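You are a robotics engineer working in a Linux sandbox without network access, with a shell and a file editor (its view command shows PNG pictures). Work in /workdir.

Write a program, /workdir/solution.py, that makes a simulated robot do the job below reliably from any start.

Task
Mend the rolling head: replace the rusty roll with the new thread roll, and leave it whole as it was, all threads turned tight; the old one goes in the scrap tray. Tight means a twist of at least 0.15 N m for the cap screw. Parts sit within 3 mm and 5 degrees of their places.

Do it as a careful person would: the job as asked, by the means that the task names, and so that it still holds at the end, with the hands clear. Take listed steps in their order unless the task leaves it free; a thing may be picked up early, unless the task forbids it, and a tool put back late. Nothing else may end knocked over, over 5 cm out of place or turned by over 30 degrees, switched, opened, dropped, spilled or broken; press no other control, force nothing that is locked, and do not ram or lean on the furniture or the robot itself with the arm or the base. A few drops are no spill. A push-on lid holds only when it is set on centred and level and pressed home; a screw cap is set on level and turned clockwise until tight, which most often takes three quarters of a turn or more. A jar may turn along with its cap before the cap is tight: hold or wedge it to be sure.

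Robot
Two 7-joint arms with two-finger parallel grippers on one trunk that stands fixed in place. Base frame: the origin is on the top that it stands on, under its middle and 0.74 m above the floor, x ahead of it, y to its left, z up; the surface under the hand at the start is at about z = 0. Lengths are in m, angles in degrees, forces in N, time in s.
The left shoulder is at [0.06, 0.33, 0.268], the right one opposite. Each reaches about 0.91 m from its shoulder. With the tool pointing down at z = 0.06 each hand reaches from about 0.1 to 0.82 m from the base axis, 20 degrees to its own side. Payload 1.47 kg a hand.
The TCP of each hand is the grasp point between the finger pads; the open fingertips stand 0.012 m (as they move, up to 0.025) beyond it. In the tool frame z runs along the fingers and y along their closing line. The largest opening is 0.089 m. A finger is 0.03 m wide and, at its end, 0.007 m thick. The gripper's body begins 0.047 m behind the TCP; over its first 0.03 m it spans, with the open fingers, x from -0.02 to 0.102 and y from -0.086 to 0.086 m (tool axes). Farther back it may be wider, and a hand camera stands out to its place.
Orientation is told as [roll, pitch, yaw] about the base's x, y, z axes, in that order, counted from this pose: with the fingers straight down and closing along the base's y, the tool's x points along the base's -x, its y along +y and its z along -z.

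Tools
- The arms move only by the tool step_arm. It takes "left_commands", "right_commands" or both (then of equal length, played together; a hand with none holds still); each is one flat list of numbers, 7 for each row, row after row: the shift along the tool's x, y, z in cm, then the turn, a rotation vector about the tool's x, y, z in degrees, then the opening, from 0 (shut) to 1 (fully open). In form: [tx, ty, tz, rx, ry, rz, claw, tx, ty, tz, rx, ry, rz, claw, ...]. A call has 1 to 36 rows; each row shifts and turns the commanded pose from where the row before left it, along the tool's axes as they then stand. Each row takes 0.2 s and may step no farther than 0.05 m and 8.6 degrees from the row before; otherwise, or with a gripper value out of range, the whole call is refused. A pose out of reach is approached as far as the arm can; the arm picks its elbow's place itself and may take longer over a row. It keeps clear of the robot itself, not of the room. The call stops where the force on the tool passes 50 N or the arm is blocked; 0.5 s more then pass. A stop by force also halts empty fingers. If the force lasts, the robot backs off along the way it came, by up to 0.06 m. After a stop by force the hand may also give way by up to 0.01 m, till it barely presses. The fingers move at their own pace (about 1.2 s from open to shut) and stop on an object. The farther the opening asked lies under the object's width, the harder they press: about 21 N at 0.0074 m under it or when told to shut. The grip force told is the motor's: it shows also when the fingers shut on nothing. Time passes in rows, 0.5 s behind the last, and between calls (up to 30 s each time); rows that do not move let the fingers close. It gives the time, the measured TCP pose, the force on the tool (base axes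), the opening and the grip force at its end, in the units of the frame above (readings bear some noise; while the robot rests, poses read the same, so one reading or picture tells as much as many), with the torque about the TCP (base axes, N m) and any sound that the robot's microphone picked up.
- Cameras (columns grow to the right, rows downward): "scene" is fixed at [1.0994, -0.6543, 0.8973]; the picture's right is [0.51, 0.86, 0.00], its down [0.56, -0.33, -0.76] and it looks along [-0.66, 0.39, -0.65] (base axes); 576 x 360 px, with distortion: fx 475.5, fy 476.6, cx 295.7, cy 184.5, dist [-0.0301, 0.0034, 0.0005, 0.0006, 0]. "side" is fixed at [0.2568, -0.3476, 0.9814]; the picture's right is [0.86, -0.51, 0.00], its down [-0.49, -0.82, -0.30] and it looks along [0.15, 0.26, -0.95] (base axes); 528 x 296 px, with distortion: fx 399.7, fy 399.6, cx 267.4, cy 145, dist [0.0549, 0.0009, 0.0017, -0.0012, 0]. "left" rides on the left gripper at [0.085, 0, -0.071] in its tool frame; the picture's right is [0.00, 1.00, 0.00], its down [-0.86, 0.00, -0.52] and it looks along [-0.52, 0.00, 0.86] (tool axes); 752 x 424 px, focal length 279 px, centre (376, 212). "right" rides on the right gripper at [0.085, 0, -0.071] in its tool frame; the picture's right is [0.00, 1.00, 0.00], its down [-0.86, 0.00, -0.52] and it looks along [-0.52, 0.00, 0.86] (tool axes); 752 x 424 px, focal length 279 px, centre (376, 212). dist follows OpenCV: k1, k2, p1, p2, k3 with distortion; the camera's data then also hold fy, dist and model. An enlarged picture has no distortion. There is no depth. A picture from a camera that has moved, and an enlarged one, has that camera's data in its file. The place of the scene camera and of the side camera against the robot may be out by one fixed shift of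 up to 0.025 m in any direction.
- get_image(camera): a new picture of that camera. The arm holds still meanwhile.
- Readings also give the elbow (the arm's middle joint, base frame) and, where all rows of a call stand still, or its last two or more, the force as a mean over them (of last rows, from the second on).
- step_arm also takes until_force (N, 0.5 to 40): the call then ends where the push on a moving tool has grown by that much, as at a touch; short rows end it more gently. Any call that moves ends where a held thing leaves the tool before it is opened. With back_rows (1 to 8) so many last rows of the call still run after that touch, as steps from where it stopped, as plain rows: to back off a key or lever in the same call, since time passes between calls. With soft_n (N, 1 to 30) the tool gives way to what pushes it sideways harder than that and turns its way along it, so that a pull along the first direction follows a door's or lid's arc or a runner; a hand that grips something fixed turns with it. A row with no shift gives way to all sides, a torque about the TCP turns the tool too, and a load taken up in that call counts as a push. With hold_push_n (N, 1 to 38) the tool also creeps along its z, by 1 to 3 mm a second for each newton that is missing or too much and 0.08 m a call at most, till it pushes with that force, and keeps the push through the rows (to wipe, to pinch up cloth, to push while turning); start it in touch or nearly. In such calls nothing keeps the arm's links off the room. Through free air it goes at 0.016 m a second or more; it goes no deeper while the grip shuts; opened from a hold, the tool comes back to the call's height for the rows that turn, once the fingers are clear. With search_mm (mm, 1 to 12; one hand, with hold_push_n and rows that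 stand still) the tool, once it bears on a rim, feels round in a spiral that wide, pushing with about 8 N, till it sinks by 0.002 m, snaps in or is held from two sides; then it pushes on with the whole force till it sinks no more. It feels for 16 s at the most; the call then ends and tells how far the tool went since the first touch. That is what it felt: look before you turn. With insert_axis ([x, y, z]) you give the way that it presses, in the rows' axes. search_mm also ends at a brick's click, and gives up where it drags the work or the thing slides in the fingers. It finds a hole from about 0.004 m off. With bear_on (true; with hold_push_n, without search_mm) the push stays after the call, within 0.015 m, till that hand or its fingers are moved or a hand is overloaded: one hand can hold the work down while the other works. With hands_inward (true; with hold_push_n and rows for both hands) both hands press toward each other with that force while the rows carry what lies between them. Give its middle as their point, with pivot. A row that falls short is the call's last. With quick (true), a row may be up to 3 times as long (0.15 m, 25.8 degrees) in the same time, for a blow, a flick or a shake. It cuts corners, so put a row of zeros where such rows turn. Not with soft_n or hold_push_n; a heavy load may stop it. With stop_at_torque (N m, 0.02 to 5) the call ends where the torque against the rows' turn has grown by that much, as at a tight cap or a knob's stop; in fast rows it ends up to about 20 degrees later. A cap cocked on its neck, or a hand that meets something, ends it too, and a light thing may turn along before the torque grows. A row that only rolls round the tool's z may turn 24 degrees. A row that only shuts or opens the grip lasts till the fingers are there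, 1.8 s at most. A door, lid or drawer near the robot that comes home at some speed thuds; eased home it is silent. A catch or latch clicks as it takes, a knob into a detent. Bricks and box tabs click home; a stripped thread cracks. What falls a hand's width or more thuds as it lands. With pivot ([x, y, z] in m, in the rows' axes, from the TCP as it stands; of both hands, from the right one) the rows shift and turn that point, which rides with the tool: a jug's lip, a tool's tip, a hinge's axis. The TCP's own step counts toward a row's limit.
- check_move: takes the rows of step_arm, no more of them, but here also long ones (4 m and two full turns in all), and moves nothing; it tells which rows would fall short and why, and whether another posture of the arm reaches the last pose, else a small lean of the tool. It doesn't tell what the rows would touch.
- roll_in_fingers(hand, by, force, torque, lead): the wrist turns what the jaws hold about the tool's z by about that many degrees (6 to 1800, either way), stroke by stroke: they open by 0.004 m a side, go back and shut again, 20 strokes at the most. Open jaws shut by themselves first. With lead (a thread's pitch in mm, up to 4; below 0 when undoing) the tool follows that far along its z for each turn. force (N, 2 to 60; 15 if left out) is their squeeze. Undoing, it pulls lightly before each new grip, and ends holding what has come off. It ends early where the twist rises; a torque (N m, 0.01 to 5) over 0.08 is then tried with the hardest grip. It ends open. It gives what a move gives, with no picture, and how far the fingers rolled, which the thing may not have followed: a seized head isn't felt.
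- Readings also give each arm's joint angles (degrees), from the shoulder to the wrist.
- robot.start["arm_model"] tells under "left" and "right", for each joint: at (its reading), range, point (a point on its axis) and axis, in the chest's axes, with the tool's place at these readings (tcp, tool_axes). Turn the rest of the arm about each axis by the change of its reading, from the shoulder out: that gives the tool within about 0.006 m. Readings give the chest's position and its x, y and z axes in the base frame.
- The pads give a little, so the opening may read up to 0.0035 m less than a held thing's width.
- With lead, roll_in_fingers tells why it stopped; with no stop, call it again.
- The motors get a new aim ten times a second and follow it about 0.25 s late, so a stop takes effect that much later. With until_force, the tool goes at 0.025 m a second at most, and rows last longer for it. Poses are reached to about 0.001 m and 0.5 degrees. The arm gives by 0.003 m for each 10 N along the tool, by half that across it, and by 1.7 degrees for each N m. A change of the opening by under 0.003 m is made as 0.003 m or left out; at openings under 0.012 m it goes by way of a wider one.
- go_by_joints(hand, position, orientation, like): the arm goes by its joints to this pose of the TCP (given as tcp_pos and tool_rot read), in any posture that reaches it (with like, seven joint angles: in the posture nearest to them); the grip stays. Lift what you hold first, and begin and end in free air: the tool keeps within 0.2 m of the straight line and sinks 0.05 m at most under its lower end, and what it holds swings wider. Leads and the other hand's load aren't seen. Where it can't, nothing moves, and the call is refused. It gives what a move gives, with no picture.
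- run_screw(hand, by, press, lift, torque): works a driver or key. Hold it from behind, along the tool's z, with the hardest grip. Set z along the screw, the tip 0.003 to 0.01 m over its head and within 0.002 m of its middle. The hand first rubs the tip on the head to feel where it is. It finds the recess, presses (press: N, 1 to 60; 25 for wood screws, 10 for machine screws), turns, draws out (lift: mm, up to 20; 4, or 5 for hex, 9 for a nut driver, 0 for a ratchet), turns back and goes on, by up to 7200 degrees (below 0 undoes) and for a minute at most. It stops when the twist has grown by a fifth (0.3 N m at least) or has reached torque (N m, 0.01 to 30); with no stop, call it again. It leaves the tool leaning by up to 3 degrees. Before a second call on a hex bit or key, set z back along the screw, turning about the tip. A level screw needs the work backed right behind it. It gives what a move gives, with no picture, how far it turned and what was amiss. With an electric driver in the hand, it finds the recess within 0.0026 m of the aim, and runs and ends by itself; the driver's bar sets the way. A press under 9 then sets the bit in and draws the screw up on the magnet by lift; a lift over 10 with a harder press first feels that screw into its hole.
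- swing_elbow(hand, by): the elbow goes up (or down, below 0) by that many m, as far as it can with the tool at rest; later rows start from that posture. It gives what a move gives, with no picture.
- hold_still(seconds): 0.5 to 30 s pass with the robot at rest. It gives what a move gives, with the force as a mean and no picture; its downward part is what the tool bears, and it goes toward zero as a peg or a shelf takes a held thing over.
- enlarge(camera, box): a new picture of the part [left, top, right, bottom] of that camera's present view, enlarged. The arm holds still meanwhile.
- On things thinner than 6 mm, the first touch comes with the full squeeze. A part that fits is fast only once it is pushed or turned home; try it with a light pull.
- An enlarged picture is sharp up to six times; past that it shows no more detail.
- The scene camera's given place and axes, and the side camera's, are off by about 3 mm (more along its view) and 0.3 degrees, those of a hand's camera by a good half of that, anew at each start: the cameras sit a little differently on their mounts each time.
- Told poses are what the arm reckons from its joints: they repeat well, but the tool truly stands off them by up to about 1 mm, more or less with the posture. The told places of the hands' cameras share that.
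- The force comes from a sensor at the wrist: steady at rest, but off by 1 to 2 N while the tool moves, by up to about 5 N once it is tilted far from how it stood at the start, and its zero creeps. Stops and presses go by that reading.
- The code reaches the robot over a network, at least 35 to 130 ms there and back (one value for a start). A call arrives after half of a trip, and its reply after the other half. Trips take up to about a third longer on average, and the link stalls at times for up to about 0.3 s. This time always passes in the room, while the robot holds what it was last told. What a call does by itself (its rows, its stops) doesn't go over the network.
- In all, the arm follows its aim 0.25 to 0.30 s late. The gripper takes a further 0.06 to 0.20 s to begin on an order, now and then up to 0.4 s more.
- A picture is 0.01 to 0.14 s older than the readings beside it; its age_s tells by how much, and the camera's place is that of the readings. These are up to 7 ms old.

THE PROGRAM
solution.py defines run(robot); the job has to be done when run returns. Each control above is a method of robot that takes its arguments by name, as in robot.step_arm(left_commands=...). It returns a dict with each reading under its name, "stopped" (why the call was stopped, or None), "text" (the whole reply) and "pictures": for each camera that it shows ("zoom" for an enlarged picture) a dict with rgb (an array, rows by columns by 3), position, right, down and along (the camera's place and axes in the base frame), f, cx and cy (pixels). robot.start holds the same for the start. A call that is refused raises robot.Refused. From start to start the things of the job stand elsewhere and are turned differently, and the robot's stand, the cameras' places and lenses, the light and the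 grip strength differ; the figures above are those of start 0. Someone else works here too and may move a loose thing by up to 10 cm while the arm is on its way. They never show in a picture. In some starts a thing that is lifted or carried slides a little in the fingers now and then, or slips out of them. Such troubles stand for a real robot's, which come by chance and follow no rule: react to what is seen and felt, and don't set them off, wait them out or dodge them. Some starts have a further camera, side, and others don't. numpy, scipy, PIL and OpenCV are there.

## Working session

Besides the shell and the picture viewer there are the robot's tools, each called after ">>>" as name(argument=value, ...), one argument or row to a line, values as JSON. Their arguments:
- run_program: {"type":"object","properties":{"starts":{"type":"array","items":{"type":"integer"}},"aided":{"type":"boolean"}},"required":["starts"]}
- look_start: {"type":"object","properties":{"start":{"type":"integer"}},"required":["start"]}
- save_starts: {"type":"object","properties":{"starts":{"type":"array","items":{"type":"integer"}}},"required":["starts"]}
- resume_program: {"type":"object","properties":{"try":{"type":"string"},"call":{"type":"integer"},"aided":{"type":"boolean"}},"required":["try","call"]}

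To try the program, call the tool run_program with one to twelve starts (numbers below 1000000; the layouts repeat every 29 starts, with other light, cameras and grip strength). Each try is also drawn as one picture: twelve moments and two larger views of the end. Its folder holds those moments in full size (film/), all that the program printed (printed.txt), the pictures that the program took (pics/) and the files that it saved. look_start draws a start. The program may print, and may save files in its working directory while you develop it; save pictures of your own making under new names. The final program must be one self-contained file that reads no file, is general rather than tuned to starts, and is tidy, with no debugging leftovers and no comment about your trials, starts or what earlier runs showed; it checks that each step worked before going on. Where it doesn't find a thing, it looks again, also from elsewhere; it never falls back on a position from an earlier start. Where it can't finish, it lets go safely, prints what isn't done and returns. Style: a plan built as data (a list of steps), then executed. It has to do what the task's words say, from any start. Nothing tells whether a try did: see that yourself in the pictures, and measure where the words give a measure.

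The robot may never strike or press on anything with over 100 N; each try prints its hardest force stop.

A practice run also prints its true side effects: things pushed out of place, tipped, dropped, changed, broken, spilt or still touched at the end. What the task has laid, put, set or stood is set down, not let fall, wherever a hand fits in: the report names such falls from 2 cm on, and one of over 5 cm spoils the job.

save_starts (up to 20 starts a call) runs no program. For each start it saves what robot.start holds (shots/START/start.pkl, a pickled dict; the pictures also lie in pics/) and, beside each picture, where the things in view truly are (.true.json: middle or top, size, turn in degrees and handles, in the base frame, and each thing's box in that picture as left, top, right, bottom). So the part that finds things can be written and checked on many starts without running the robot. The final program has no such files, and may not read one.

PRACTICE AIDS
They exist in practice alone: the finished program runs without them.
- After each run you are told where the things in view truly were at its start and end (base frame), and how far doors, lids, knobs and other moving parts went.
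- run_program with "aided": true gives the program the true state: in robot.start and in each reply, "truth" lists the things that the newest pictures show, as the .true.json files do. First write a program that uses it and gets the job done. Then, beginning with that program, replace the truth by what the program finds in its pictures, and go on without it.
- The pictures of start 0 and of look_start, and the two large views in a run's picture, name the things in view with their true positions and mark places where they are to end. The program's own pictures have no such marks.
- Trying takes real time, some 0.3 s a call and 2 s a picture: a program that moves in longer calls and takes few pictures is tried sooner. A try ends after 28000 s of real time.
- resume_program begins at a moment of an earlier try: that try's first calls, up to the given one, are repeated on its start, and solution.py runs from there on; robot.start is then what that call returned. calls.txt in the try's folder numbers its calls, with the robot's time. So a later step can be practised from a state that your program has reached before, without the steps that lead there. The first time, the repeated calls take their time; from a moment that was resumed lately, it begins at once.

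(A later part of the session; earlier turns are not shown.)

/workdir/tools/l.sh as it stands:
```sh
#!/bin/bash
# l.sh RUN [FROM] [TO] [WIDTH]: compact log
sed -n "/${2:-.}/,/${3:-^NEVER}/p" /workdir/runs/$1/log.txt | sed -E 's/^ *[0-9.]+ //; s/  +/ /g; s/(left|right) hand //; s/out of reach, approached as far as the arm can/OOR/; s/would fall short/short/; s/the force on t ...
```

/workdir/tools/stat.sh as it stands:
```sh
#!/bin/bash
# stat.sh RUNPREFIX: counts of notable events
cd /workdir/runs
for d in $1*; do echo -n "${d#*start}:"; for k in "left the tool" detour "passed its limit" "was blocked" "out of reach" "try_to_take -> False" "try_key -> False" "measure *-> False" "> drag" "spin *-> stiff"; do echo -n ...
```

>>> run_program(
  starts=[1024,1025,1026,1027,1028,1029,1030,1031,1032,1033,1034,1035],
)

```text
start 1024: the program ran to its end; ended at 1048 s after 476 calls; force stops 0; side effects: none; picture: runs/068_start1024/film.png
truly, at the start (base frame, m): thread roll middle [0.036, -0.128, 0.013], turned -88.0 degrees; bronze thrust washer middle [0.169, -0.15, 0.073], turned -90.0 degrees; thread roll middle [0.215, -0.177, 0.057], turned -90.0 degrees; bronze thrust washer middle [0.215, -0.177, 0.073], turned -90.0 degrees; thread roll middle [0.215, -0.123, 0.057], turned -90.0 degrees; bronze thrust washer middle [0.215, -0.123, 0.073], turned -90.0 degrees; front plate middle [0.192, -0.15, 0.089], turned -90.0 degrees; cap screw middle [0.169, -0.15, 0.082], turned -90.0 degrees; cap screw middle [0.216, -0.177, 0.082], turned -90.0 degrees; cap screw middle [0.215, -0.123, 0.082], turned -90.0 degrees; rusty roll middle [0.169, -0.15, 0.057], turned -90.0 degrees; scrap tray top [0.169, 0.093, 0.004], turned -58.0 degrees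; leaflet middle [0.508, -0.097, 0.133], turned -92.0 degrees; tee handled hex key middle [0.23, -0.355, 0.058], turned -90.0 degrees; scrap tray middle [0.169, 0.093, 0.015], turned -58.0 degrees
truly, at the end (base frame, m): thread roll middle [0.169, -0.15, 0.057], turned -95.0 degrees; bronze thrust washer middle [0.169, -0.15, 0.073], turned 91.0 degrees; thread roll middle [0.215, -0.177, 0.057], turned -90.0 degrees; bronze thrust washer middle [0.216, -0.177, 0.073], turned -90.0 degrees; thread roll middle [0.215, -0.123, 0.057], turned -90.0 degrees; bronze thrust washer middle [0.216, -0.123, 0.073], turned -90.0 degrees; front plate middle [0.192, -0.15, 0.089], turned -90.0 degrees; cap screw middle [0.169, -0.15, 0.082], turned -55.0 degrees; cap screw middle [0.216, -0.177, 0.082], turned -48.0 degrees; cap screw middle [0.216, -0.123, 0.082], turned -57.0 degrees; rusty roll middle [0.169, 0.094, 0.017], turned -58.0 degrees; scrap tray top [0.169, 0.093, 0.004], turned -58.0 degrees
The rolling head is mended.

start 1025: the program ran to its end; ended at 1046 s after 456 calls; force stops 0; side effects: none; picture: runs/068_start1025/film.png
truly, at the start (base frame, m): thread roll middle [0.333, 0.257, 0.013], turned 72.0 degrees; bronze thrust washer middle [0.296, 0.128, 0.073], turned -135.0 degrees; thread roll middle [0.31, 0.076, 0.057], turned -135.0 degrees; thread roll middle [0.348, 0.114, 0.057], turned -135.0 degrees; bronze thrust washer middle [0.348, 0.114, 0.073], turned -135.0 degrees; front plate middle [0.313, 0.111, 0.089], turned -135.0 degrees; cap screw middle [0.296, 0.128, 0.082], turned -135.0 degrees; cap screw middle [0.31, 0.076, 0.082], turned -135.0 degrees; cap screw middle [0.348, 0.114, 0.082],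 turned -135.0 degrees; rusty roll middle [0.296, 0.128, 0.057], turned -135.0 degrees; scrap tray top [0.49, 0.226, 0.004], turned -131.0 degrees; leaflet middle [0.57, -0.031, 0.133], turned -137.0 degrees; scrap tray middle [0.49, 0.226, 0.015], turned -131.0 degrees; tee handled hex key middle [0.194, -0.06, 0.058], turned -135.0 degrees
truly, at the end (base frame, m): thread roll middle [0.296, 0.128, 0.057], turned -48.0 degrees; bronze thrust washer middle [0.297, 0.128, 0.073], turned -135.0 degrees; thread roll middle [0.31, 0.076, 0.057], turned -135.0 degrees; bronze thrust washer middle [0.31, 0.076, 0.073], turned -135.0 degrees; thread roll middle [0.348, 0.114, 0.057], turned -135.0 degrees; bronze thrust washer middle [0.348, 0.114, 0.073], turned -135.0 degrees; front plate middle [0.312, 0.111, 0.089], turned -135.0 degrees; cap screw middle [0.296, 0.128, 0.082], turned -98.0 degrees; cap screw middle [0.31, 0.076, 0.082], turned -98.0 degrees; cap screw middle [0.348, 0.114, 0.082], turned -100.0 degrees; rusty roll middle [0.491, 0.226, 0.017], turned -130.0 degrees; scrap tray top [0.49, 0.226, 0.004], turned -131.0 degrees
The rolling head is mended.

start 1026: the program ran to its end; ended at 1069 s after 461 calls; force stops 0; side effects: none; picture: runs/068_start1026/film.png
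truly, at the start (base frame, m): thread roll middle [0.259, 0.359, 0.013], turned -29.0 degrees; thread roll middle [0.31, 0.076, 0.057], turned -135.0 degrees; thread roll middle [0.348, 0.114, 0.057], turned -135.0 degrees; bronze thrust washer middle [0.348, 0.114, 0.073], turned -135.0 degrees; front plate middle [0.313, 0.112, 0.089], turned -135.0 degrees; cap screw middle [0.296, 0.128, 0.082], turned -135.0 degrees; cap screw middle [0.31, 0.076, 0.082], turned -135.0 degrees; cap screw middle [0.348, 0.114, 0.082], turned -135.0 degrees; rusty roll middle [0.296, 0.128, 0.057], turned -135.0 degrees; scrap tray top [0.391, 0.276, 0.004], turned -122.0 degrees; leaflet middle [0.517, -0.12, 0.133], turned -132.0 degrees; scrap tray middle [0.391, 0.276, 0.015], turned -122.0 degrees; tee handled hex key middle [0.194, -0.06, 0.058], turned -135.0 degrees
truly, at the end (base frame, m): thread roll middle [0.296, 0.128, 0.057], turned -81.0 degrees; bronze thrust washer middle [0.296, 0.128, 0.073], turned -134.0 degrees; thread roll middle [0.31, 0.076, 0.057], turned -135.0 degrees; bronze thrust washer middle [0.31, 0.076, 0.073], turned -135.0 degrees; thread roll middle [0.348, 0.114, 0.057], turned -135.0 degrees; bronze thrust washer middle [0.348, 0.114, 0.073], turned -135.0 degrees; front plate middle [0.313, 0.111, 0.089], turned -135.0 degrees; cap screw middle [0.296, 0.128, 0.082], turned -95.0 degrees; cap screw middle [0.31, 0.076, 0.082], turned -105.0 degrees; cap screw middle [0.348, 0.114, 0.082], turned -100.0 degrees; rusty roll middle [0.392, 0.276, 0.017], turned -122.0 degrees; scrap tray top [0.391, 0.276, 0.004], turned -122.0 degrees
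The rolling head is mended.

start 1027: the program ran to its end; ended at 1058 s after 456 calls; force stops 0; side effects: none; picture: runs/068_start1027/film.png
truly, at the start (base frame, m): thread roll middle [0.146, -0.121, 0.013], turned -167.0 degrees; bronze thrust washer middle [0.367, -0.199, 0.073], turned -45.0 degrees; thread roll middle [0.419, -0.185, 0.057], turned -45.0 degrees; bronze thrust washer middle [0.419, -0.185, 0.073], turned -45.0 degrees; thread roll middle [0.381, -0.147, 0.057], turned -45.0 degrees; bronze thrust washer middle [0.381, -0.147, 0.073], turned -45.0 degrees; front plate middle [0.383, -0.182, 0.089], turned -45.0 degrees; cap screw middle [0.367, -0.199, 0.082], turned -45.0 degrees; cap screw middle [0.419, -0.185, 0.082], turned -45.0 degrees; cap screw middle [0.381, -0.147, 0.082], turned -45.0 degrees; rusty roll middle [0.367, -0.199, 0.057], turned -45.0 degrees; scrap tray top [0.247, -0.031, 0.004], turned -74.0 degrees; tee handled hex key middle [0.555, -0.301, 0.058], turned -45.0 degrees; scrap tray middle [0.247, -0.031, 0.015], turned -74.0 degrees; leaflet middle [0.603, -0.052, 0.133], turned -43.0 degrees
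truly, at the end (base frame, m): thread roll middle [0.367, -0.199, 0.057], turned -174.0 degrees; bronze thrust washer middle [0.367, -0.199, 0.073], turned -45.0 degrees; thread roll middle [0.419, -0.185, 0.057], turned -45.0 degrees; bronze thrust washer middle [0.419, -0.185, 0.073], turned -45.0 degrees; thread roll middle [0.381, -0.147, 0.057], turned -45.0 degrees; bronze thrust washer middle [0.381, -0.147, 0.073], turned -45.0 degrees; front plate middle [0.384, -0.182, 0.089], turned -45.0 degrees; cap screw middle [0.367, -0.199, 0.082], turned -16.0 degrees; cap screw middle [0.419, -0.185, 0.082], turned -18.0 degrees; cap screw middle [0.381, -0.147, 0.082], turned -17.0 degrees; rusty roll middle [0.248, -0.029, 0.017], turned 106.0 degrees; scrap tray top [0.247, -0.031, 0.004], turned -74.0 degrees
The rolling head is mended.

start 1028: the program ran to its end; ended at 1326 s after 546 calls; force stops 0; side effects: none; picture: runs/068_start1028/film.png
truly, at the start (base frame, m): thread roll middle [0.284, 0.214, 0.013], turned -166.0 degrees; bronze thrust washer middle [0.226, 0.057, 0.073], turned -135.0 degrees; thread roll middle [0.239, 0.005, 0.057], turned -135.0 degrees; bronze thrust washer middle [0.239, 0.005, 0.073], turned -135.0 degrees; thread roll middle [0.277, 0.043, 0.057], turned -135.0 degrees; bronze thrust washer middle [0.277, 0.043, 0.073], turned -135.0 degrees; front plate middle [0.242, 0.041, 0.089], turned -135.0 degrees; cap screw middle [0.226, 0.057, 0.082], turned -135.0 degrees; cap screw middle [0.239, 0.005, 0.082], turned -135.0 degrees; cap screw middle [0.277, 0.043, 0.082], turned -135.0 degrees; rusty roll middle [0.226, 0.057, 0.057], turned -135.0 degrees; scrap tray top [0.388, 0.155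, 0.004], turned 138.0 degrees; leaflet middle [0.521, -0.067, 0.133], turned -143.0 degrees; tee handled hex key middle [0.124, -0.131, 0.058], turned -135.0 degrees; scrap tray middle [0.388, 0.155, 0.015], turned 138.0 degrees
truly, at the end (base frame, m): thread roll middle [0.226, 0.058, 0.057], turned 154.0 degrees; bronze thrust washer middle [0.226, 0.057, 0.073], turned -135.0 degrees; thread roll middle [0.239, 0.005, 0.057], turned -135.0 degrees; bronze thrust washer middle [0.239, 0.005, 0.073], turned -135.0 degrees; thread roll middle [0.277, 0.043, 0.057], turned -135.0 degrees; bronze thrust washer middle [0.277, 0.043, 0.073], turned -135.0 degrees; front plate middle [0.242, 0.041, 0.089], turned -135.0 degrees; cap screw middle [0.226, 0.057, 0.082], turned -109.0 degrees; cap screw middle [0.239, 0.005, 0.082], turned -121.0 degrees; cap screw middle [0.277, 0.043, 0.082], turned -151.0 degrees; rusty roll middle [0.39, 0.155, 0.017], turned -42.0 degrees; scrap tray top [0.388, 0.155, 0.004], turned 138.0 degrees
The rolling head is mended.

start 1029: the program ran to its end; ended at 1855 s after 969 calls; force stops 0; side effects: none; picture: runs/068_start1029/film.png
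truly, at the start (base frame, m): thread roll middle [0.148, -0.211, 0.013], turned -78.0 degrees; bronze thrust washer middle [0.296, -0.128, 0.073], turned -45.0 degrees; thread roll middle [0.348, -0.114, 0.057], turned -45.0 degrees; bronze thrust washer middle [0.348, -0.114, 0.073], turned -45.0 degrees; thread roll middle [0.31, -0.076, 0.057], turned -45.0 degrees; bronze thrust washer middle [0.31, -0.076, 0.073], turned -45.0 degrees; front plate middle [0.313, -0.112, 0.089], turned -45.0 degrees; cap screw middle [0.296, -0.128, 0.082], turned -45.0 degrees; cap screw middle [0.348, -0.114, 0.082], turned -45.0 degrees; cap screw middle [0.31, -0.076, 0.082], turned -45.0 degrees; rusty roll middle [0.296, -0.128, 0.057], turned -45.0 degrees; scrap tray top [0.155, 0.111, 0.004], turned -66.0 degrees; tee handled hex key middle [0.484, -0.23, 0.058], turned -45.0 degrees; leaflet middle [0.563, -0.02, 0.133], turned -59.0 degrees; scrap tray middle [0.155, 0.111, 0.015], turned -66.0 degrees
truly, at the end (base frame, m): thread roll middle [0.296, -0.128, 0.057], turned -8.0 degrees; bronze thrust washer middle [0.362, -0.266, 0.003], turned -11.0 degrees; thread roll middle [0.348, -0.114, 0.057], turned -45.0 degrees; bronze thrust washer middle [0.348, -0.114, 0.073], turned -45.0 degrees; thread roll middle [0.31, -0.076, 0.057], turned -45.0 degrees; bronze thrust washer middle [0.31, -0.076, 0.073], turned -45.0 degrees; front plate middle [0.334, -0.081, 0.089], turned -105.0 degrees; cap screw middle [0.31, -0.076, 0.089], turned -50.0 degrees; cap screw middle [0.348, -0.114, 0.089], turned -47.0 degrees; cap screw middle [0.362, -0.062, 0.077], turned -65.0 degrees; rusty roll middle [0.154, 0.113, 0.017], turned -66.0 degrees; scrap tray top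 [0.155, 0.111, 0.004], turned -66.0 degrees
Stopped: the washer cannot be picked up.  Not done: put the washer on; put the front plate on; spin cap screw 1 in; spin cap screw 2 in; spin cap screw 3 in; tighten cap screw 1; tighten cap screw 2; tighten cap screw 3; put the hex key back; inspect the head; draw the hand back.

start 1030: the program ran to its end; ended at 1050 s after 461 calls; force stops 0; side effects: none; picture: runs/068_start1030/film.png
truly, at the start (base frame, m): thread roll middle [0.353, 0.299, 0.013], turned -76.0 degrees; bronze thrust washer middle [0.296, 0.128, 0.073], turned -135.0 degrees; thread roll middle [0.31, 0.076, 0.057], turned -135.0 degrees; bronze thrust washer middle [0.31, 0.076, 0.073], turned -135.0 degrees; thread roll middle [0.348, 0.114, 0.057], turned -135.0 degrees; bronze thrust washer middle [0.348, 0.114, 0.073], turned -135.0 degrees; front plate middle [0.313, 0.111, 0.089], turned -135.0 degrees; cap screw middle [0.296, 0.128, 0.082], turned -135.0 degrees; cap screw middle [0.31, 0.076, 0.082], turned -135.0 degrees; cap screw middle [0.348, 0.114, 0.082], turned -135.0 degrees; rusty roll middle [0.296, 0.128, 0.057], turned -135.0 degrees; scrap tray top [0.479, 0.193, 0.004], turned 176.0 degrees; tee handled hex key middle [0.194, -0.06, 0.058], turned -135.0 degrees; leaflet middle [0.598, -0.047, 0.133], turned -137.0 degrees; scrap tray middle [0.479, 0.193, 0.015], turned 176.0 degrees
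truly, at the end (base frame, m): thread roll middle [0.296, 0.128, 0.057], turned -130.0 degrees; bronze thrust washer middle [0.296, 0.128, 0.073], turned -150.0 degrees; thread roll middle [0.31, 0.076, 0.057], turned -135.0 degrees; bronze thrust washer middle [0.31, 0.076, 0.073], turned -135.0 degrees; thread roll middle [0.348, 0.114, 0.057], turned -135.0 degrees; bronze thrust washer middle [0.348, 0.114, 0.073], turned -135.0 degrees; front plate middle [0.313, 0.111, 0.089], turned -135.0 degrees; cap screw middle [0.296, 0.128, 0.082], turned -100.0 degrees; cap screw middle [0.31, 0.076, 0.082], turned -91.0 degrees; cap screw middle [0.348, 0.114, 0.082], turned -103.0 degrees; rusty roll middle [0.48, 0.193, 0.017], turned -4.0 degrees; scrap tray top [0.479, 0.193, 0.004], turned 176.0 degrees
The rolling head is mended.

start 1031: the program ran to its end; ended at 1132 s after 490 calls; force stops 0; side effects: none; picture: runs/068_start1031/film.png
truly, at the start (base frame, m): thread roll middle [0.468, -0.06, 0.013], turned 95.0 degrees; bronze thrust washer middle [0.367, -0.199, 0.073], turned -45.0 degrees; thread roll middle [0.419, -0.185, 0.057], turned -45.0 degrees; bronze thrust washer middle [0.419, -0.185, 0.073], turned -45.0 degrees; thread roll middle [0.381, -0.147, 0.057], turned -45.0 degrees; bronze thrust washer middle [0.381, -0.147, 0.073], turned -45.0 degrees; front plate middle [0.383, -0.182, 0.089], turned -45.0 degrees; cap screw middle [0.367, -0.199, 0.082], turned -45.0 degrees; cap screw middle [0.419, -0.185, 0.082], turned -45.0 degrees; cap screw middle [0.381, -0.147, 0.082], turned -45.0 degrees; rusty roll middle [0.367, -0.199, 0.057], turned -45.0 degrees; scrap tray top [0.201, -0.082, 0.004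], turned 121.0 degrees; tee handled hex key middle [0.555, -0.301, 0.058], turned -45.0 degrees; leaflet middle [0.645, -0.017, 0.133], turned -43.0 degrees
truly, at the end (base frame, m): thread roll middle [0.367, -0.199, 0.057], turned 106.0 degrees; bronze thrust washer middle [0.367, -0.199, 0.073], turned 10.0 degrees; thread roll middle [0.419, -0.185, 0.057], turned -45.0 degrees; bronze thrust washer middle [0.419, -0.185, 0.073], turned -45.0 degrees; thread roll middle [0.381, -0.147, 0.057], turned -45.0 degrees; bronze thrust washer middle [0.381, -0.147, 0.073], turned -45.0 degrees; front plate middle [0.384, -0.183, 0.089], turned -45.0 degrees; cap screw middle [0.367, -0.199, 0.082], turned -21.0 degrees; cap screw middle [0.419, -0.185, 0.082], turned -22.0 degrees; cap screw middle [0.381, -0.147, 0.082], turned -23.0 degrees; rusty roll middle [0.201, -0.079, 0.017], turned 121.0 degrees; scrap tray top [0.201, -0.082, 0.004], turned 121.0 degrees
The rolling head is mended.

start 1032: the program ran to its end; ended at 1122 s after 495 calls; force stops 0; side effects: none; picture: runs/068_start1032/film.png
truly, at the start (base frame, m): thread roll middle [0.438, 0.117, 0.013], turned -94.0 degrees; bronze thrust washer middle [0.296, 0.128, 0.073], turned -135.0 degrees; thread roll middle [0.31, 0.076, 0.057], turned -135.0 degrees; bronze thrust washer middle [0.31, 0.076, 0.073], turned -135.0 degrees; thread roll middle [0.348, 0.114, 0.057], turned -135.0 degrees; bronze thrust washer middle [0.348, 0.114, 0.073], turned -135.0 degrees; front plate middle [0.313, 0.112, 0.089], turned -135.0 degrees; cap screw middle [0.296, 0.128, 0.082], turned -135.0 degrees; cap screw middle [0.31, 0.076, 0.082], turned -135.0 degrees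; cap screw middle [0.348, 0.114, 0.082], turned -135.0 degrees; rusty roll middle [0.296, 0.128, 0.057], turned -135.0 degrees; scrap tray top [0.55, 0.247, 0.004], turned -106.0 degrees; leaflet middle [0.547, -0.054, 0.133], turned -141.0 degrees; scrap tray middle [0.55, 0.247, 0.015], turned -106.0 degrees; tee handled hex key middle [0.194, -0.06, 0.058], turned -135.0 degrees
truly, at the end (base frame, m): thread roll middle [0.297, 0.128, 0.057], turned -155.0 degrees; bronze thrust washer middle [0.297, 0.128, 0.073], turned -135.0 degrees; thread roll middle [0.31, 0.076, 0.057], turned -135.0 degrees; bronze thrust washer middle [0.31, 0.076, 0.073], turned -135.0 degrees; thread roll middle [0.348, 0.114, 0.057], turned -135.0 degrees; bronze thrust washer middle [0.348, 0.114, 0.073], turned -135.0 degrees; front plate middle [0.313, 0.112, 0.089], turned -135.0 degrees; cap screw middle [0.296, 0.128, 0.082], turned -101.0 degrees; cap screw middle [0.31, 0.076, 0.082], turned -102.0 degrees; cap screw middle [0.348, 0.114, 0.082], turned -103.0 degrees; rusty roll middle [0.55, 0.248, 0.017], turned -106.0 degrees; scrap tray top [0.55, 0.247, 0.004], turned -106.0 degrees
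The rolling head is mended.

start 1033: the program ran to its end; ended at 1101 s after 479 calls; force stops 0; side effects: none; picture: runs/068_start1033/film.png
truly, at the start (base frame, m): thread roll middle [0.191, -0.244, 0.013], turned -35.0 degrees; bronze thrust washer middle [0.367, -0.199, 0.073], turned -45.0 degrees; thread roll middle [0.419, -0.185, 0.057], turned -45.0 degrees; bronze thrust washer middle [0.419, -0.185, 0.073], turned -45.0 degrees; thread roll middle [0.381, -0.147, 0.057], turned -45.0 degrees; bronze thrust washer middle [0.381, -0.147, 0.073], turned -45.0 degrees; front plate middle [0.383, -0.182, 0.089], turned -45.0 degrees; cap screw middle [0.367, -0.199, 0.082], turned -45.0 degrees; cap screw middle [0.419, -0.185, 0.082], turned -45.0 degrees; cap screw middle [0.381, -0.147, 0.082], turned -45.0 degrees; rusty roll middle [0.367, -0.199, 0.057], turned -45.0 degrees; scrap tray top [0.196, -0.004, 0.004], turned -44.0 degrees; leaflet middle [0.579, 0.001, 0.133], turned -55.0 degrees; tee handled hex key middle [0.555, -0.301, 0.058], turned -45.0 degrees; scrap tray middle [0.196, -0.004, 0.015], turned -44.0 degrees
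truly, at the end (base frame, m): thread roll middle [0.367, -0.199, 0.057], turned -24.0 degrees; bronze thrust washer middle [0.367, -0.199, 0.073], turned -45.0 degrees; thread roll middle [0.419, -0.185, 0.057], turned -45.0 degrees; bronze thrust washer middle [0.419, -0.185, 0.073], turned -45.0 degrees; thread roll middle [0.381, -0.147, 0.057], turned -45.0 degrees; bronze thrust washer middle [0.381, -0.147, 0.073], turned -45.0 degrees; front plate middle [0.383, -0.182, 0.089], turned -45.0 degrees; cap screw middle [0.367, -0.199, 0.082], turned -14.0 degrees; cap screw middle [0.419, -0.185, 0.082], turned -10.0 degrees; cap screw middle [0.381, -0.147, 0.082], turned -13.0 degrees; rusty roll middle [0.196, -0.002, 0.017], turned -44.0 degrees; scrap tray top [0.196, -0.004, 0.004], turned -44.0 degrees
The rolling head is mended.

start 1034: the program ran to its end; ended at 1046 s after 483 calls; force stops 0; side effects: none; picture: runs/068_start1034/film.png
truly, at the start (base frame, m): thread roll middle [0.252, 0.228, 0.013], turned 34.0 degrees; bronze thrust washer middle [0.296, 0.128, 0.073], turned -135.0 degrees; thread roll middle [0.31, 0.076, 0.057], turned -135.0 degrees; bronze thrust washer middle [0.31, 0.076, 0.073], turned -135.0 degrees; thread roll middle [0.348, 0.114, 0.057], turned -135.0 degrees; bronze thrust washer middle [0.348, 0.114, 0.073], turned -135.0 degrees; front plate middle [0.313, 0.111, 0.089], turned -135.0 degrees; cap screw middle [0.296, 0.128, 0.082], turned -135.0 degrees; cap screw middle [0.31, 0.076, 0.082], turned -135.0 degrees; cap screw middle [0.348, 0.114, 0.082], turned -135.0 degrees; rusty roll middle [0.296, 0.128, 0.057], turned -135.0 degrees; scrap tray top [0.431, 0.244,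 0.004], turned 27.0 degrees; leaflet middle [0.533, -0.012, 0.133], turned -155.0 degrees; tee handled hex key middle [0.194, -0.06, 0.058], turned -135.0 degrees; scrap tray middle [0.431, 0.244, 0.015], turned 27.0 degrees
truly, at the end (base frame, m): thread roll middle [0.296, 0.128, 0.057], turned -133.0 degrees; bronze thrust washer middle [0.296, 0.128, 0.073], turned -134.0 degrees; thread roll middle [0.31, 0.076, 0.057], turned -135.0 degrees; bronze thrust washer middle [0.31, 0.076, 0.073], turned -135.0 degrees; thread roll middle [0.348, 0.114, 0.057], turned -135.0 degrees; bronze thrust washer middle [0.348, 0.114, 0.073], turned -135.0 degrees; front plate middle [0.313, 0.112, 0.089], turned -135.0 degrees; cap screw middle [0.296, 0.128, 0.082], turned -135.0 degrees; cap screw middle [0.31, 0.076, 0.082], turned -132.0 degrees; cap screw middle [0.348, 0.114, 0.082], turned -135.0 degrees; rusty roll middle [0.433, 0.244, 0.017], turned 27.0 degrees; scrap tray top [0.431, 0.244, 0.004], turned 27.0 degrees
The rolling head is mended.

start 1035: the program ran to its end; ended at 1150 s after 516 calls; force stops 0; side effects: none; picture: runs/068_start1035/film.png
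truly, at the start (base frame, m): thread roll middle [0.273, 0.325, 0.013], turned 22.0 degrees; thread roll middle [0.31, 0.076, 0.057], turned -135.0 degrees; bronze thrust washer middle [0.31, 0.076, 0.073], turned -135.0 degrees; thread roll middle [0.348, 0.114, 0.057], turned -135.0 degrees; bronze thrust washer middle [0.348, 0.114, 0.073], turned -135.0 degrees; front plate middle [0.313, 0.112, 0.089], turned -135.0 degrees; cap screw middle [0.296, 0.128, 0.082], turned -135.0 degrees; cap screw middle [0.31, 0.076, 0.082], turned -135.0 degrees; cap screw middle [0.348, 0.114, 0.082], turned -135.0 degrees; rusty roll middle [0.296, 0.128, 0.057], turned -135.0 degrees; scrap tray top [0.473, 0.215, 0.004], turned -9.0 degrees; leaflet middle [0.557, -0.061, 0.133], turned -134.0 degrees; scrap tray middle [0.473, 0.215, 0.015], turned -9.0 degrees; tee handled hex key middle [0.194, -0.06, 0.058], turned -135.0 degrees
truly, at the end (base frame, m): thread roll middle [0.296, 0.128, 0.057], turned -22.0 degrees; bronze thrust washer middle [0.297, 0.128, 0.073], turned 24.0 degrees; thread roll middle [0.31, 0.076, 0.057], turned -135.0 degrees; bronze thrust washer middle [0.31, 0.076, 0.073], turned -135.0 degrees; thread roll middle [0.348, 0.114, 0.057], turned -135.0 degrees; bronze thrust washer middle [0.348, 0.114, 0.073], turned -135.0 degrees; front plate middle [0.313, 0.111, 0.089], turned -135.0 degrees; cap screw middle [0.296, 0.128, 0.082], turned -107.0 degrees; cap screw middle [0.31, 0.076, 0.082], turned -101.0 degrees; cap screw middle [0.348, 0.114, 0.082], turned -76.0 degrees; rusty roll middle [0.474, 0.214, 0.017], turned -5.0 degrees; scrap tray top [0.473, 0.215, 0.004], turned -9.0 degrees
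The rolling head is mended.
```

```bash
cd /workdir; tools/stat.sh 068; tools/l.sh 068_start1029 . NEVER 170 | tail -n 150
```

```text
1024: 0 1 0 0 0 0 0 1 0 0 | tries: key 3 spin 6 lower 6 search 2
1025: 0 0 0 0 0 0 0 0 0 0 | tries: key 3 spin 6 lower 6 search 2
1026: 0 0 0 0 0 0 0 0 0 0 | tries: key 3 spin 6 lower 6 search 2
1027: 0 0 0 0 0 0 0 0 0 0 | tries: key 3 spin 6 lower 6 search 2
1028: 0 2 0 0 0 0 0 0 0 2 | tries: key 3 spin 8 lower 6 search 3
1029: 1 2 0 0 4 0 0 0 5 0 | tries: key 0 spin 3 lower 5 search 25
1030: 0 0 0 0 0 0 0 0 0 0 | tries: key 3 spin 6 lower 6 search 2
1031: 0 0 0 0 0 0 0 0 0 1 | tries: key 3 spin 6 lower 6 search 3
1032: 0 0 0 0 0 0 0 0 0 0 | tries: key 6 spin 6 lower 6 search 2
1033: 0 0 0 0 0 0 0 0 0 0 | tries: key 3 spin 6 lower 7 search 2
1034: 1 4 0 0 0 0 0 1 0 3 | tries: key 3 spin 6 lower 6 search 3
1035: 1 0 0 0 0 0 0 0 0 1 | tries: key 3 spin 8 lower 6 search 3
#448 leads (_,_,_,_),washer -> ([414.0 -200.0 5.0],[400.0 -182.0 45.0],[624.0 -568.0 95.0],[710.0 -568.0 65.0]) 
#455 fit_lying (_,_,_),washer,[413.3 -198.7 3.0] -> P([414.1 -198.4 0.0],-101.5) q0.95 pic77 
#459 choose_grip washer -> (110.4,0) 
#463 sighting (_),washer -> [415.0 -199.0] pic78
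#465 fit_standing washer,[415.0 -199.0 0.0],0.008 -> P([413.9 -198.3 -0.0],0.0) q0.78 pic79 
#468 ! step_arm stopped in row 2 (right hand): touch
#468 feel [413.9 -198.3 26.1] miss [5.5 5.3 34.2] dF [-0.4 0. 1.2] gap 44.4 elb -0.00
#468 grasp washer,110.4,0,0.044 -> False 
#479 sighting (_,_,_,_),washer -> [414.0 -199.0] pic83
#479 leads (_,_,_,_),washer -> ([414.0 -200.0 5.0],[418.0 -194.0 65.0],[336.0 -98.0 5.0]) 
#486 fit_lying (_,_,_),washer,[414.0 -199.0 3.0] -> P([414.4 -198.8 0.0],-58.7) q0.96 pic86 
#490 choose_grip washer -> (200.3,0) 
#494 sighting (_),washer -> [414.0 -197.0] pic87
#496 fit_standing washer,[414.0 -197.0 0.0],0.008 -> P([414.6 -198.1 -0.0],-0.0) q0.91 pic88 
#499 ! step_arm stopped in row 3 (right hand): touch
#499 feel [414.6 -198.1 26.1] miss [-0.0 0.5 18.1] dF [-0.1 0.3 0.8] gap 43.5 elb 0.00
#499 grasp washer,200.3,0,0.044 -> False 
#510 sighting (_,_,_,_),washer -> [413.3 -198.7] pic92
#510 leads (_,_,_,_),washer -> ([414.0 -200.0 5.0],[416.0 -194.0 65.0],[336.0 -98.0 5.0],[758.0 -452.0 105.0]) 
#517 fit_lying (_,_,_),washer,[413.3 -198.7 3.0] -> P([414.5 -198.6 0.0],62.7) q0.97 pic95 
#522 choose_grip washer -> (140.3,0) 
#527 sighting (_),washer -> [414.0 -198.0] pic96
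#529 fit_standing washer,[414.0 -198.0 0.0],0.008 -> P([414.1 -198.4 -0.0],0.0) q0.79 pic97 
#532 ! step_arm stopped in row 3 (right hand): touch
#532 feel [414.1 -198.4 26.1] miss [4.4 1.1 19.5] dF [ 0.2 0.1 -0.1] gap 44.4 elb -0.00
#532 grasp washer,140.3,0,0.044 -> False 
#543 sighting (_,_,_,_),washer -> [413.5 -198.0] pic101
#543 leads (_,_,_,_),washer -> ([414.0 -200.0 5.0],[418.0 -194.0 65.0],[336.0 -98.0 5.0],[758.0 -458.0 105.0]) 
#550 fit_lying (_,_,_),washer,[413.5 -198.0 3.0] -> P([414.2 -198.5 0.0],138.1) q0.95 pic104 
#550 > drag washer
#555 ! step_arm stopped in row 6 (right hand): touch
#555 feel [414.2 -198.5 21.6] miss [0.5 0.2 8.8] dF [ 0.1 -0.1 0.3] gap 0.0 elb 0.01
#556 press [414.7 -198.3 28.8] miss [0.0 -0.0 1.6] dF [-0.9 -0.5 2.8] dM [ 0.02 0.01 -0.01]
#557 ! step_arm stopped in row 6 (right hand): touch
#557 feel [384.7 -250.2 28.8] miss [22.4 43.5 1.9] dF [-2.5 -0.1 4.5] gap 0.0 elb 0.01
#568 sighting (_,_,_,_),washer -> [407.3 -204.7] pic108
#568 leads (_,_,_,_),washer -> ([408.0 -204.0 5.0],[412.0 -198.0 65.0],[698.0 -564.0 85.0],[730.0 -532.0 85.0]) 
#575 fit_lying (_,_,_),washer,[407.3 -204.7 3.0] -> P([407.8 -205.1 0.0],-62.7) q0.95 pic111 
#579 choose_grip washer -> (169.8,0) 
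#583 sighting (_),washer -> [408.0 -204.0] pic112
#585 fit_standing washer,[408.0 -204.0 0.0],0.008 -> None q0.26 pic113 
#595 sighting (_,_,_,_),washer -> [407.0 -205.0] pic117
#595 leads (_,_,_,_),washer -> ([408.0 -206.0 5.0],[410.0 -200.0 65.0],[338.0 -96.0 5.0]) 
#602 fit_lying (_,_,_),washer,[407.0 -205.0 3.0] -> P([407.5 -205.0 0.0],1.8) q0.97 pic120 
#606 choose_grip washer -> (169.8,0) 
#611 ! step_arm stopped in row 3 (right hand): touch
#611 feel [407.5 -205.0 26.1] miss [3.5 1.0 18.4] dF [ 0.3 -0.1 0.4] gap 44.1 elb -0.00
#611 grasp washer,169.8,0,0.044 -> False 
#622 sighting (_,_,_,_),washer -> [407.3 -204.7] pic124
#622 leads (_,_,_,_),washer -> ([408.0 -206.0 5.0],[410.0 -200.0 65.0],[758.0 -454.0 105.0],[338.0 -96.0 5.0]) 
#629 fit_lying (_,_,_),washer,[407.3 -204.7 3.0] -> P([407.9 -204.6 0.0],-92.3) q0.95 pic127 
#634 choose_grip washer -> (199.8,0) 
#638 sighting (_),washer -> [408.0 -204.0] pic128
#640 fit_standing washer,[408.0 -204.0 0.0],0.008 -> P([407.4 -204.5 -0.0],0.0) q0.93 pic129 
#643 ! step_arm stopped in row 2 (right hand): touch
#643 feel [407.4 -204.5 26.1] miss [-1.0 -0.3 17.8] dF [ 0. -0.4 -1.4] gap 44.1 elb 0.00
#643 grasp washer,199.8,0,0.044 -> False 
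#654 sighting (_,_,_,_),washer -> [407.5 -204.0] pic133
#654 leads (_,_,_,_),washer -> ([408.0 -206.0 5.0],[410.0 -200.0 65.0],[338.0 -96.0 5.0]) 
#661 fit_lying (_,_,_),washer,[407.5 -204.0 3.0] -> P([407.8 -205.0 0.0],-27.0) q0.95 pic136 
#665 choose_grip washer -> (124.8,0) 
#669 sighting (_),washer -> [408.0 -204.0] pic137
#671 fit_standing washer,[408.0 -204.0 0.0],0.008 -> P([407.6 -204.8 -0.0],0.0) q0.72 pic138 
#674 ! step_arm stopped in row 2 (right hand): touch
#674 feel [407.6 -204.8 26.1] miss [7.4 3.4 34.1] dF [-1.5 0.6 2.9] gap 44.1 elb 0.00
#674 grasp washer,124.8,0,0.044 -> False 
#686 sighting (_,_,_,_),washer -> [407.3 -204.7] pic142
#686 leads (_,_,_,_),washer -> ([408.0 -206.0 5.0],[410.0 -200.0 65.0],[338.0 -96.0 5.0]) 
#693 fit_lying (_,_,_),washer,[407.3 -204.7 3.0] -> P([407.7 -204.8 0.0],-24.2) q0.96 pic145 
#693 > drag washer
#698 ! step_arm stopped in row 6 (right hand): touch
#698 feel [407.7 -204.8 21.6] miss [0.8 -0.3 9.0] dF [-0.6 -0.2 0.8] gap 0.0 elb 0.00
#699 press [408.6 -205.1 28.9] miss [0.1 -0.0 1.7] dF [-1. -0.5 2.9] dM [ 0.06 -0.02 0. ]
#700 ! step_arm stopped in row 8 (right hand): touch
#700 feel [378.6 -257.0 28.9] miss [18.1 39.7 1.9] dF [-1.1 -0.3 0.5] gap 0.0 elb 0.00
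#711 sighting (_,_,_,_),washer -> [397.0 -215.0] pic149
#711 leads (_,_,_,_),washer -> ([398.0 -216.0 5.0],[402.0 -210.0 65.0],[730.0 -532.0 85.0],[708.0 -508.0 105.0]) 
#718 fit_lying (_,_,_),washer,[397.0 -215.0 3.0] -> P([396.7 -215.8 0.0],179.2) q0.94 pic152 
#722 choose_grip washer -> (183.7,0) 
#726 sighting (_),washer -> [397.0 -215.0] pic153
#728 fit_standing washer,[397.0 -215.0 0.0],0.008 -> P([396.9 -215.8 -0.0],0.0) q0.62 pic154 
#731 ! step_arm stopped in row 2 (right hand): touch
#731 feel [396.9 -215.8 26.1] miss [0.9 -0.8 18.0] dF [ 0.1 0.4 -0.1] gap 44.4 elb -0.00
#731 grasp washer,183.7,0,0.044 -> False 
#744 sighting (_,_,_,_),washer -> [397.0 -215.0] pic158
#744 leads (_,_,_,_),washer -> ([398.0 -216.0 5.0],[400.0 -210.0 65.0],[342.0 -98.0 15.0],[690.0 -572.0 85.0]) 
#751 fit_lying (_,_,_),washer,[397.0 -215.0 3.0] -> P([396.6 -215.8 0.0],146.2) q0.96 pic161 
#756 choose_grip washer -> (153.7,0) 
#760 sighting (_),washer -> [397.0 -215.0] pic162
#762 fit_standing washer,[397.0 -215.0 0.0],0.008 -> P([396.8 -216.0 -0.0],0.0) q0.68 pic163 
#765 ! step_arm stopped in row 3 (right hand): touch
#765 feel [396.8 -216.0 26.1] miss [-0.8 0.2 17.1] dF [-0.8 0. 0.6] gap 44.4 elb -0.00
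#765 grasp washer,153.7,0,0.044 -> False 
#776 sighting (_,_,_,_),washer -> [397.0 -215.0] pic167
#776 leads (_,_,_,_),washer -> ([398.0 -216.0 5.0],[400.0 -210.0 65.0],[340.0 -94.0 5.0]) 
#783 fit_lying (_,_,_),washer,[397.0 -215.0 3.0] -> P([396.8 -215.6 0.0],142.0) q0.95 pic170 
#788 choose_grip washer -> (78.76,0) 
#792 sighting (_),washer -> [396.7 -216.7] pic171
#794 fit_standing washer,[396.7 -216.7 0.0],0.008 -> P([396.8 -215.7 -0.2],0.0) q0.86 pic172 
#797 ! step_arm stopped in row 3 (right hand): touch
#797 feel [396.8 -215.7 26.1] miss [0.7 0.4 17.8] dF [ 1. -0.3 -1.3] gap 44.1 elb -0.00
#797 grasp washer,78.76,0,0.044 -> False 
#808 sighting (_,_,_,_),washer -> [396.7 -215.3] pic176
#808 leads (_,_,_,_),washer -> ([398.0 -216.0 5.0],[400.0 -212.0 65.0],[340.0 -94.0 5.0],[766.0 -478.0 95.0]) 
#815 fit_lying (_,_,_),washer,[396.7 -215.3 3.0] -> P([396.8 -215.9 0.0],36.8) q0.95 pic179 
#815 > drag washer
#820 ! step_arm stopped in row 6 (right hand): touch
#820 feel [396.8 -215.9 21.6] miss [-0.7 0.4 9.1] dF [-0.4 -0.3 0.9] gap 0.0 elb 0.01
#821 press [396.2 -215.5 28.9] miss [0.1 0.1 1.8] dF [-0.8 -0.3 2.6] dM [ 0.01 -0.01 -0.02]
#822 ! step_arm stopped in row 8 (right hand): touch
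#822 feel [366.2 -267.4 28.9] miss [18.3 34.2 1.8] dF [-1.8 -0.1 3.8] gap 0.0 elb 0.00
#833 sighting (_,_,_,_),washer -> [387.0 -225.0] pic183
#833 leads (_,_,_,_),washer -> ([388.0 -224.0 5.0],[392.0 -218.0 65.0],[710.0 -550.0 85.0],[684.0 -578.0 85.0]) 
#840 fit_lying (_,_,_),washer,[387.0 -225.0 3.0] -> P([387.7 -225.7 0.0],-140.3) q0.95 pic186 
#844 choose_grip washer -> (92.65,0) 
#849 sighting (_),washer -> [388.0 -227.0] pic187
#851 fit_standing washer,[388.0 -227.0 0.0],0.008 -> P([387.6 -225.8 -0.0],0.0) q0.80 pic188 
#854 ! step_arm stopped in row 3 (right hand): touch
#854 feel [387.6 -225.8 26.1] miss [0.0 0.3 17.3] dF [-1. 0.2 1.2] gap 44.1 elb 0.01
#854 grasp washer,92.65,0,0.044 -> False 
#866 sighting (_,_,_,_),washer -> [387.0 -225.0] pic192
#866 leads (_,_,_,_),washer -> ([388.0 -226.0 5.0],[390.0 -220.0 65.0],[346.0 -108.0 35.0],[742.0 -520.0 85.0]) 
#873 fit_lying (_,_,_),washer,[387.0 -225.0 3.0] -> P([387.8 -225.7 0.0],-143.4) q0.96 pic195 
#878 choose_grip washer -> (62.65,0) 
#882 sighting (_),washer -> [387.0 -227.0] pic196
#884 fit_standing washer,[387.0 -227.0 0.0],0.008 -> P([387.6 -225.9 -0.5],0.0) q0.92 pic197 
#887 ! step_arm stopped in row 2 (right hand): touch
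#887 feel [387.6 -225.9 26.1] miss [-0.3 0.2 17.9] dF [-0.6 -0.3 1.5] gap 44.1 elb 0.01
#887 grasp washer,62.65,0,0.044 -> False 
#899 sighting (_,_,_,_),washer -> [387.3 -225.3] pic201
#899 leads (_,_,_,_),washer -> ([388.0 -224.0 5.0],[390.0 -220.0 65.0],[732.0 -512.0 95.0],[344.0 -104.0 25.0]) 
#906 fit_lying (_,_,_),washer,[387.3 -225.3 3.0] -> P([387.7 -225.6 0.0],-99.7) q0.96 pic204 
#911 choose_grip washer -> (167.7,0) 
#915 sighting (_),washer -> [388.0 -225.0] pic205
#917 fit_standing washer,[388.0 -225.0 0.0],0.008 -> P([387.4 -225.4 -0.0],0.0) q0.71 pic206 
#920 ! step_arm stopped in row 3 (right hand): touch
#920 feel [387.4 -225.4 26.1] miss [3.4 0.8 18.7] dF [ 0. -0.3 0.2] gap 43.5 elb 0.00
#920 grasp washer,167.7,0,0.044 -> False 
#931 sighting (_,_,_,_),washer -> [387.0 -225.0] pic210
#931 leads (_,_,_,_),washer -> ([388.0 -226.0 5.0],[390.0 -220.0 65.0],[344.0 -98.0 15.0]) 
#938 fit_lying (_,_,_),washer,[387.0 -225.0 3.0] -> P([387.6 -225.6 0.0],-19.8) q0.96 pic213 
#938 > drag washer
#943 ! step_arm stopped in row 6 (right hand): touch
#943 feel [387.6 -225.6 21.6] miss [-0.9 1.4 9.0] dF [-0.5 -0.1 1.1] gap 0.0 elb 0.00
#944 press [386.8 -224.2 28.8] miss [0.1 0.1 1.8] dF [-1.1 -0.4 3.2] dM [ 0.01 -0.01 0. ]
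#945 feel [356.8 -276.1 28.8] miss [0.5 -0.5 1.9] dF [-0.1 2.5 6. ] gap 0.0 elb -0.02
#957 sighting (_,_,_,_),washer -> [363.0 -265.0] pic217
#957 leads (_,_,_,_),washer -> ([362.0 -264.0 5.0],[374.0 -252.0 55.0],[344.0 -98.0 15.0],[354.0 -274.0 65.0]) 
#965 fit_lying (_,_,_),washer,[363.0 -265.0 3.0] -> P([362.7 -265.7 0.0],94.4) q0.97 pic220 
#969 END
```

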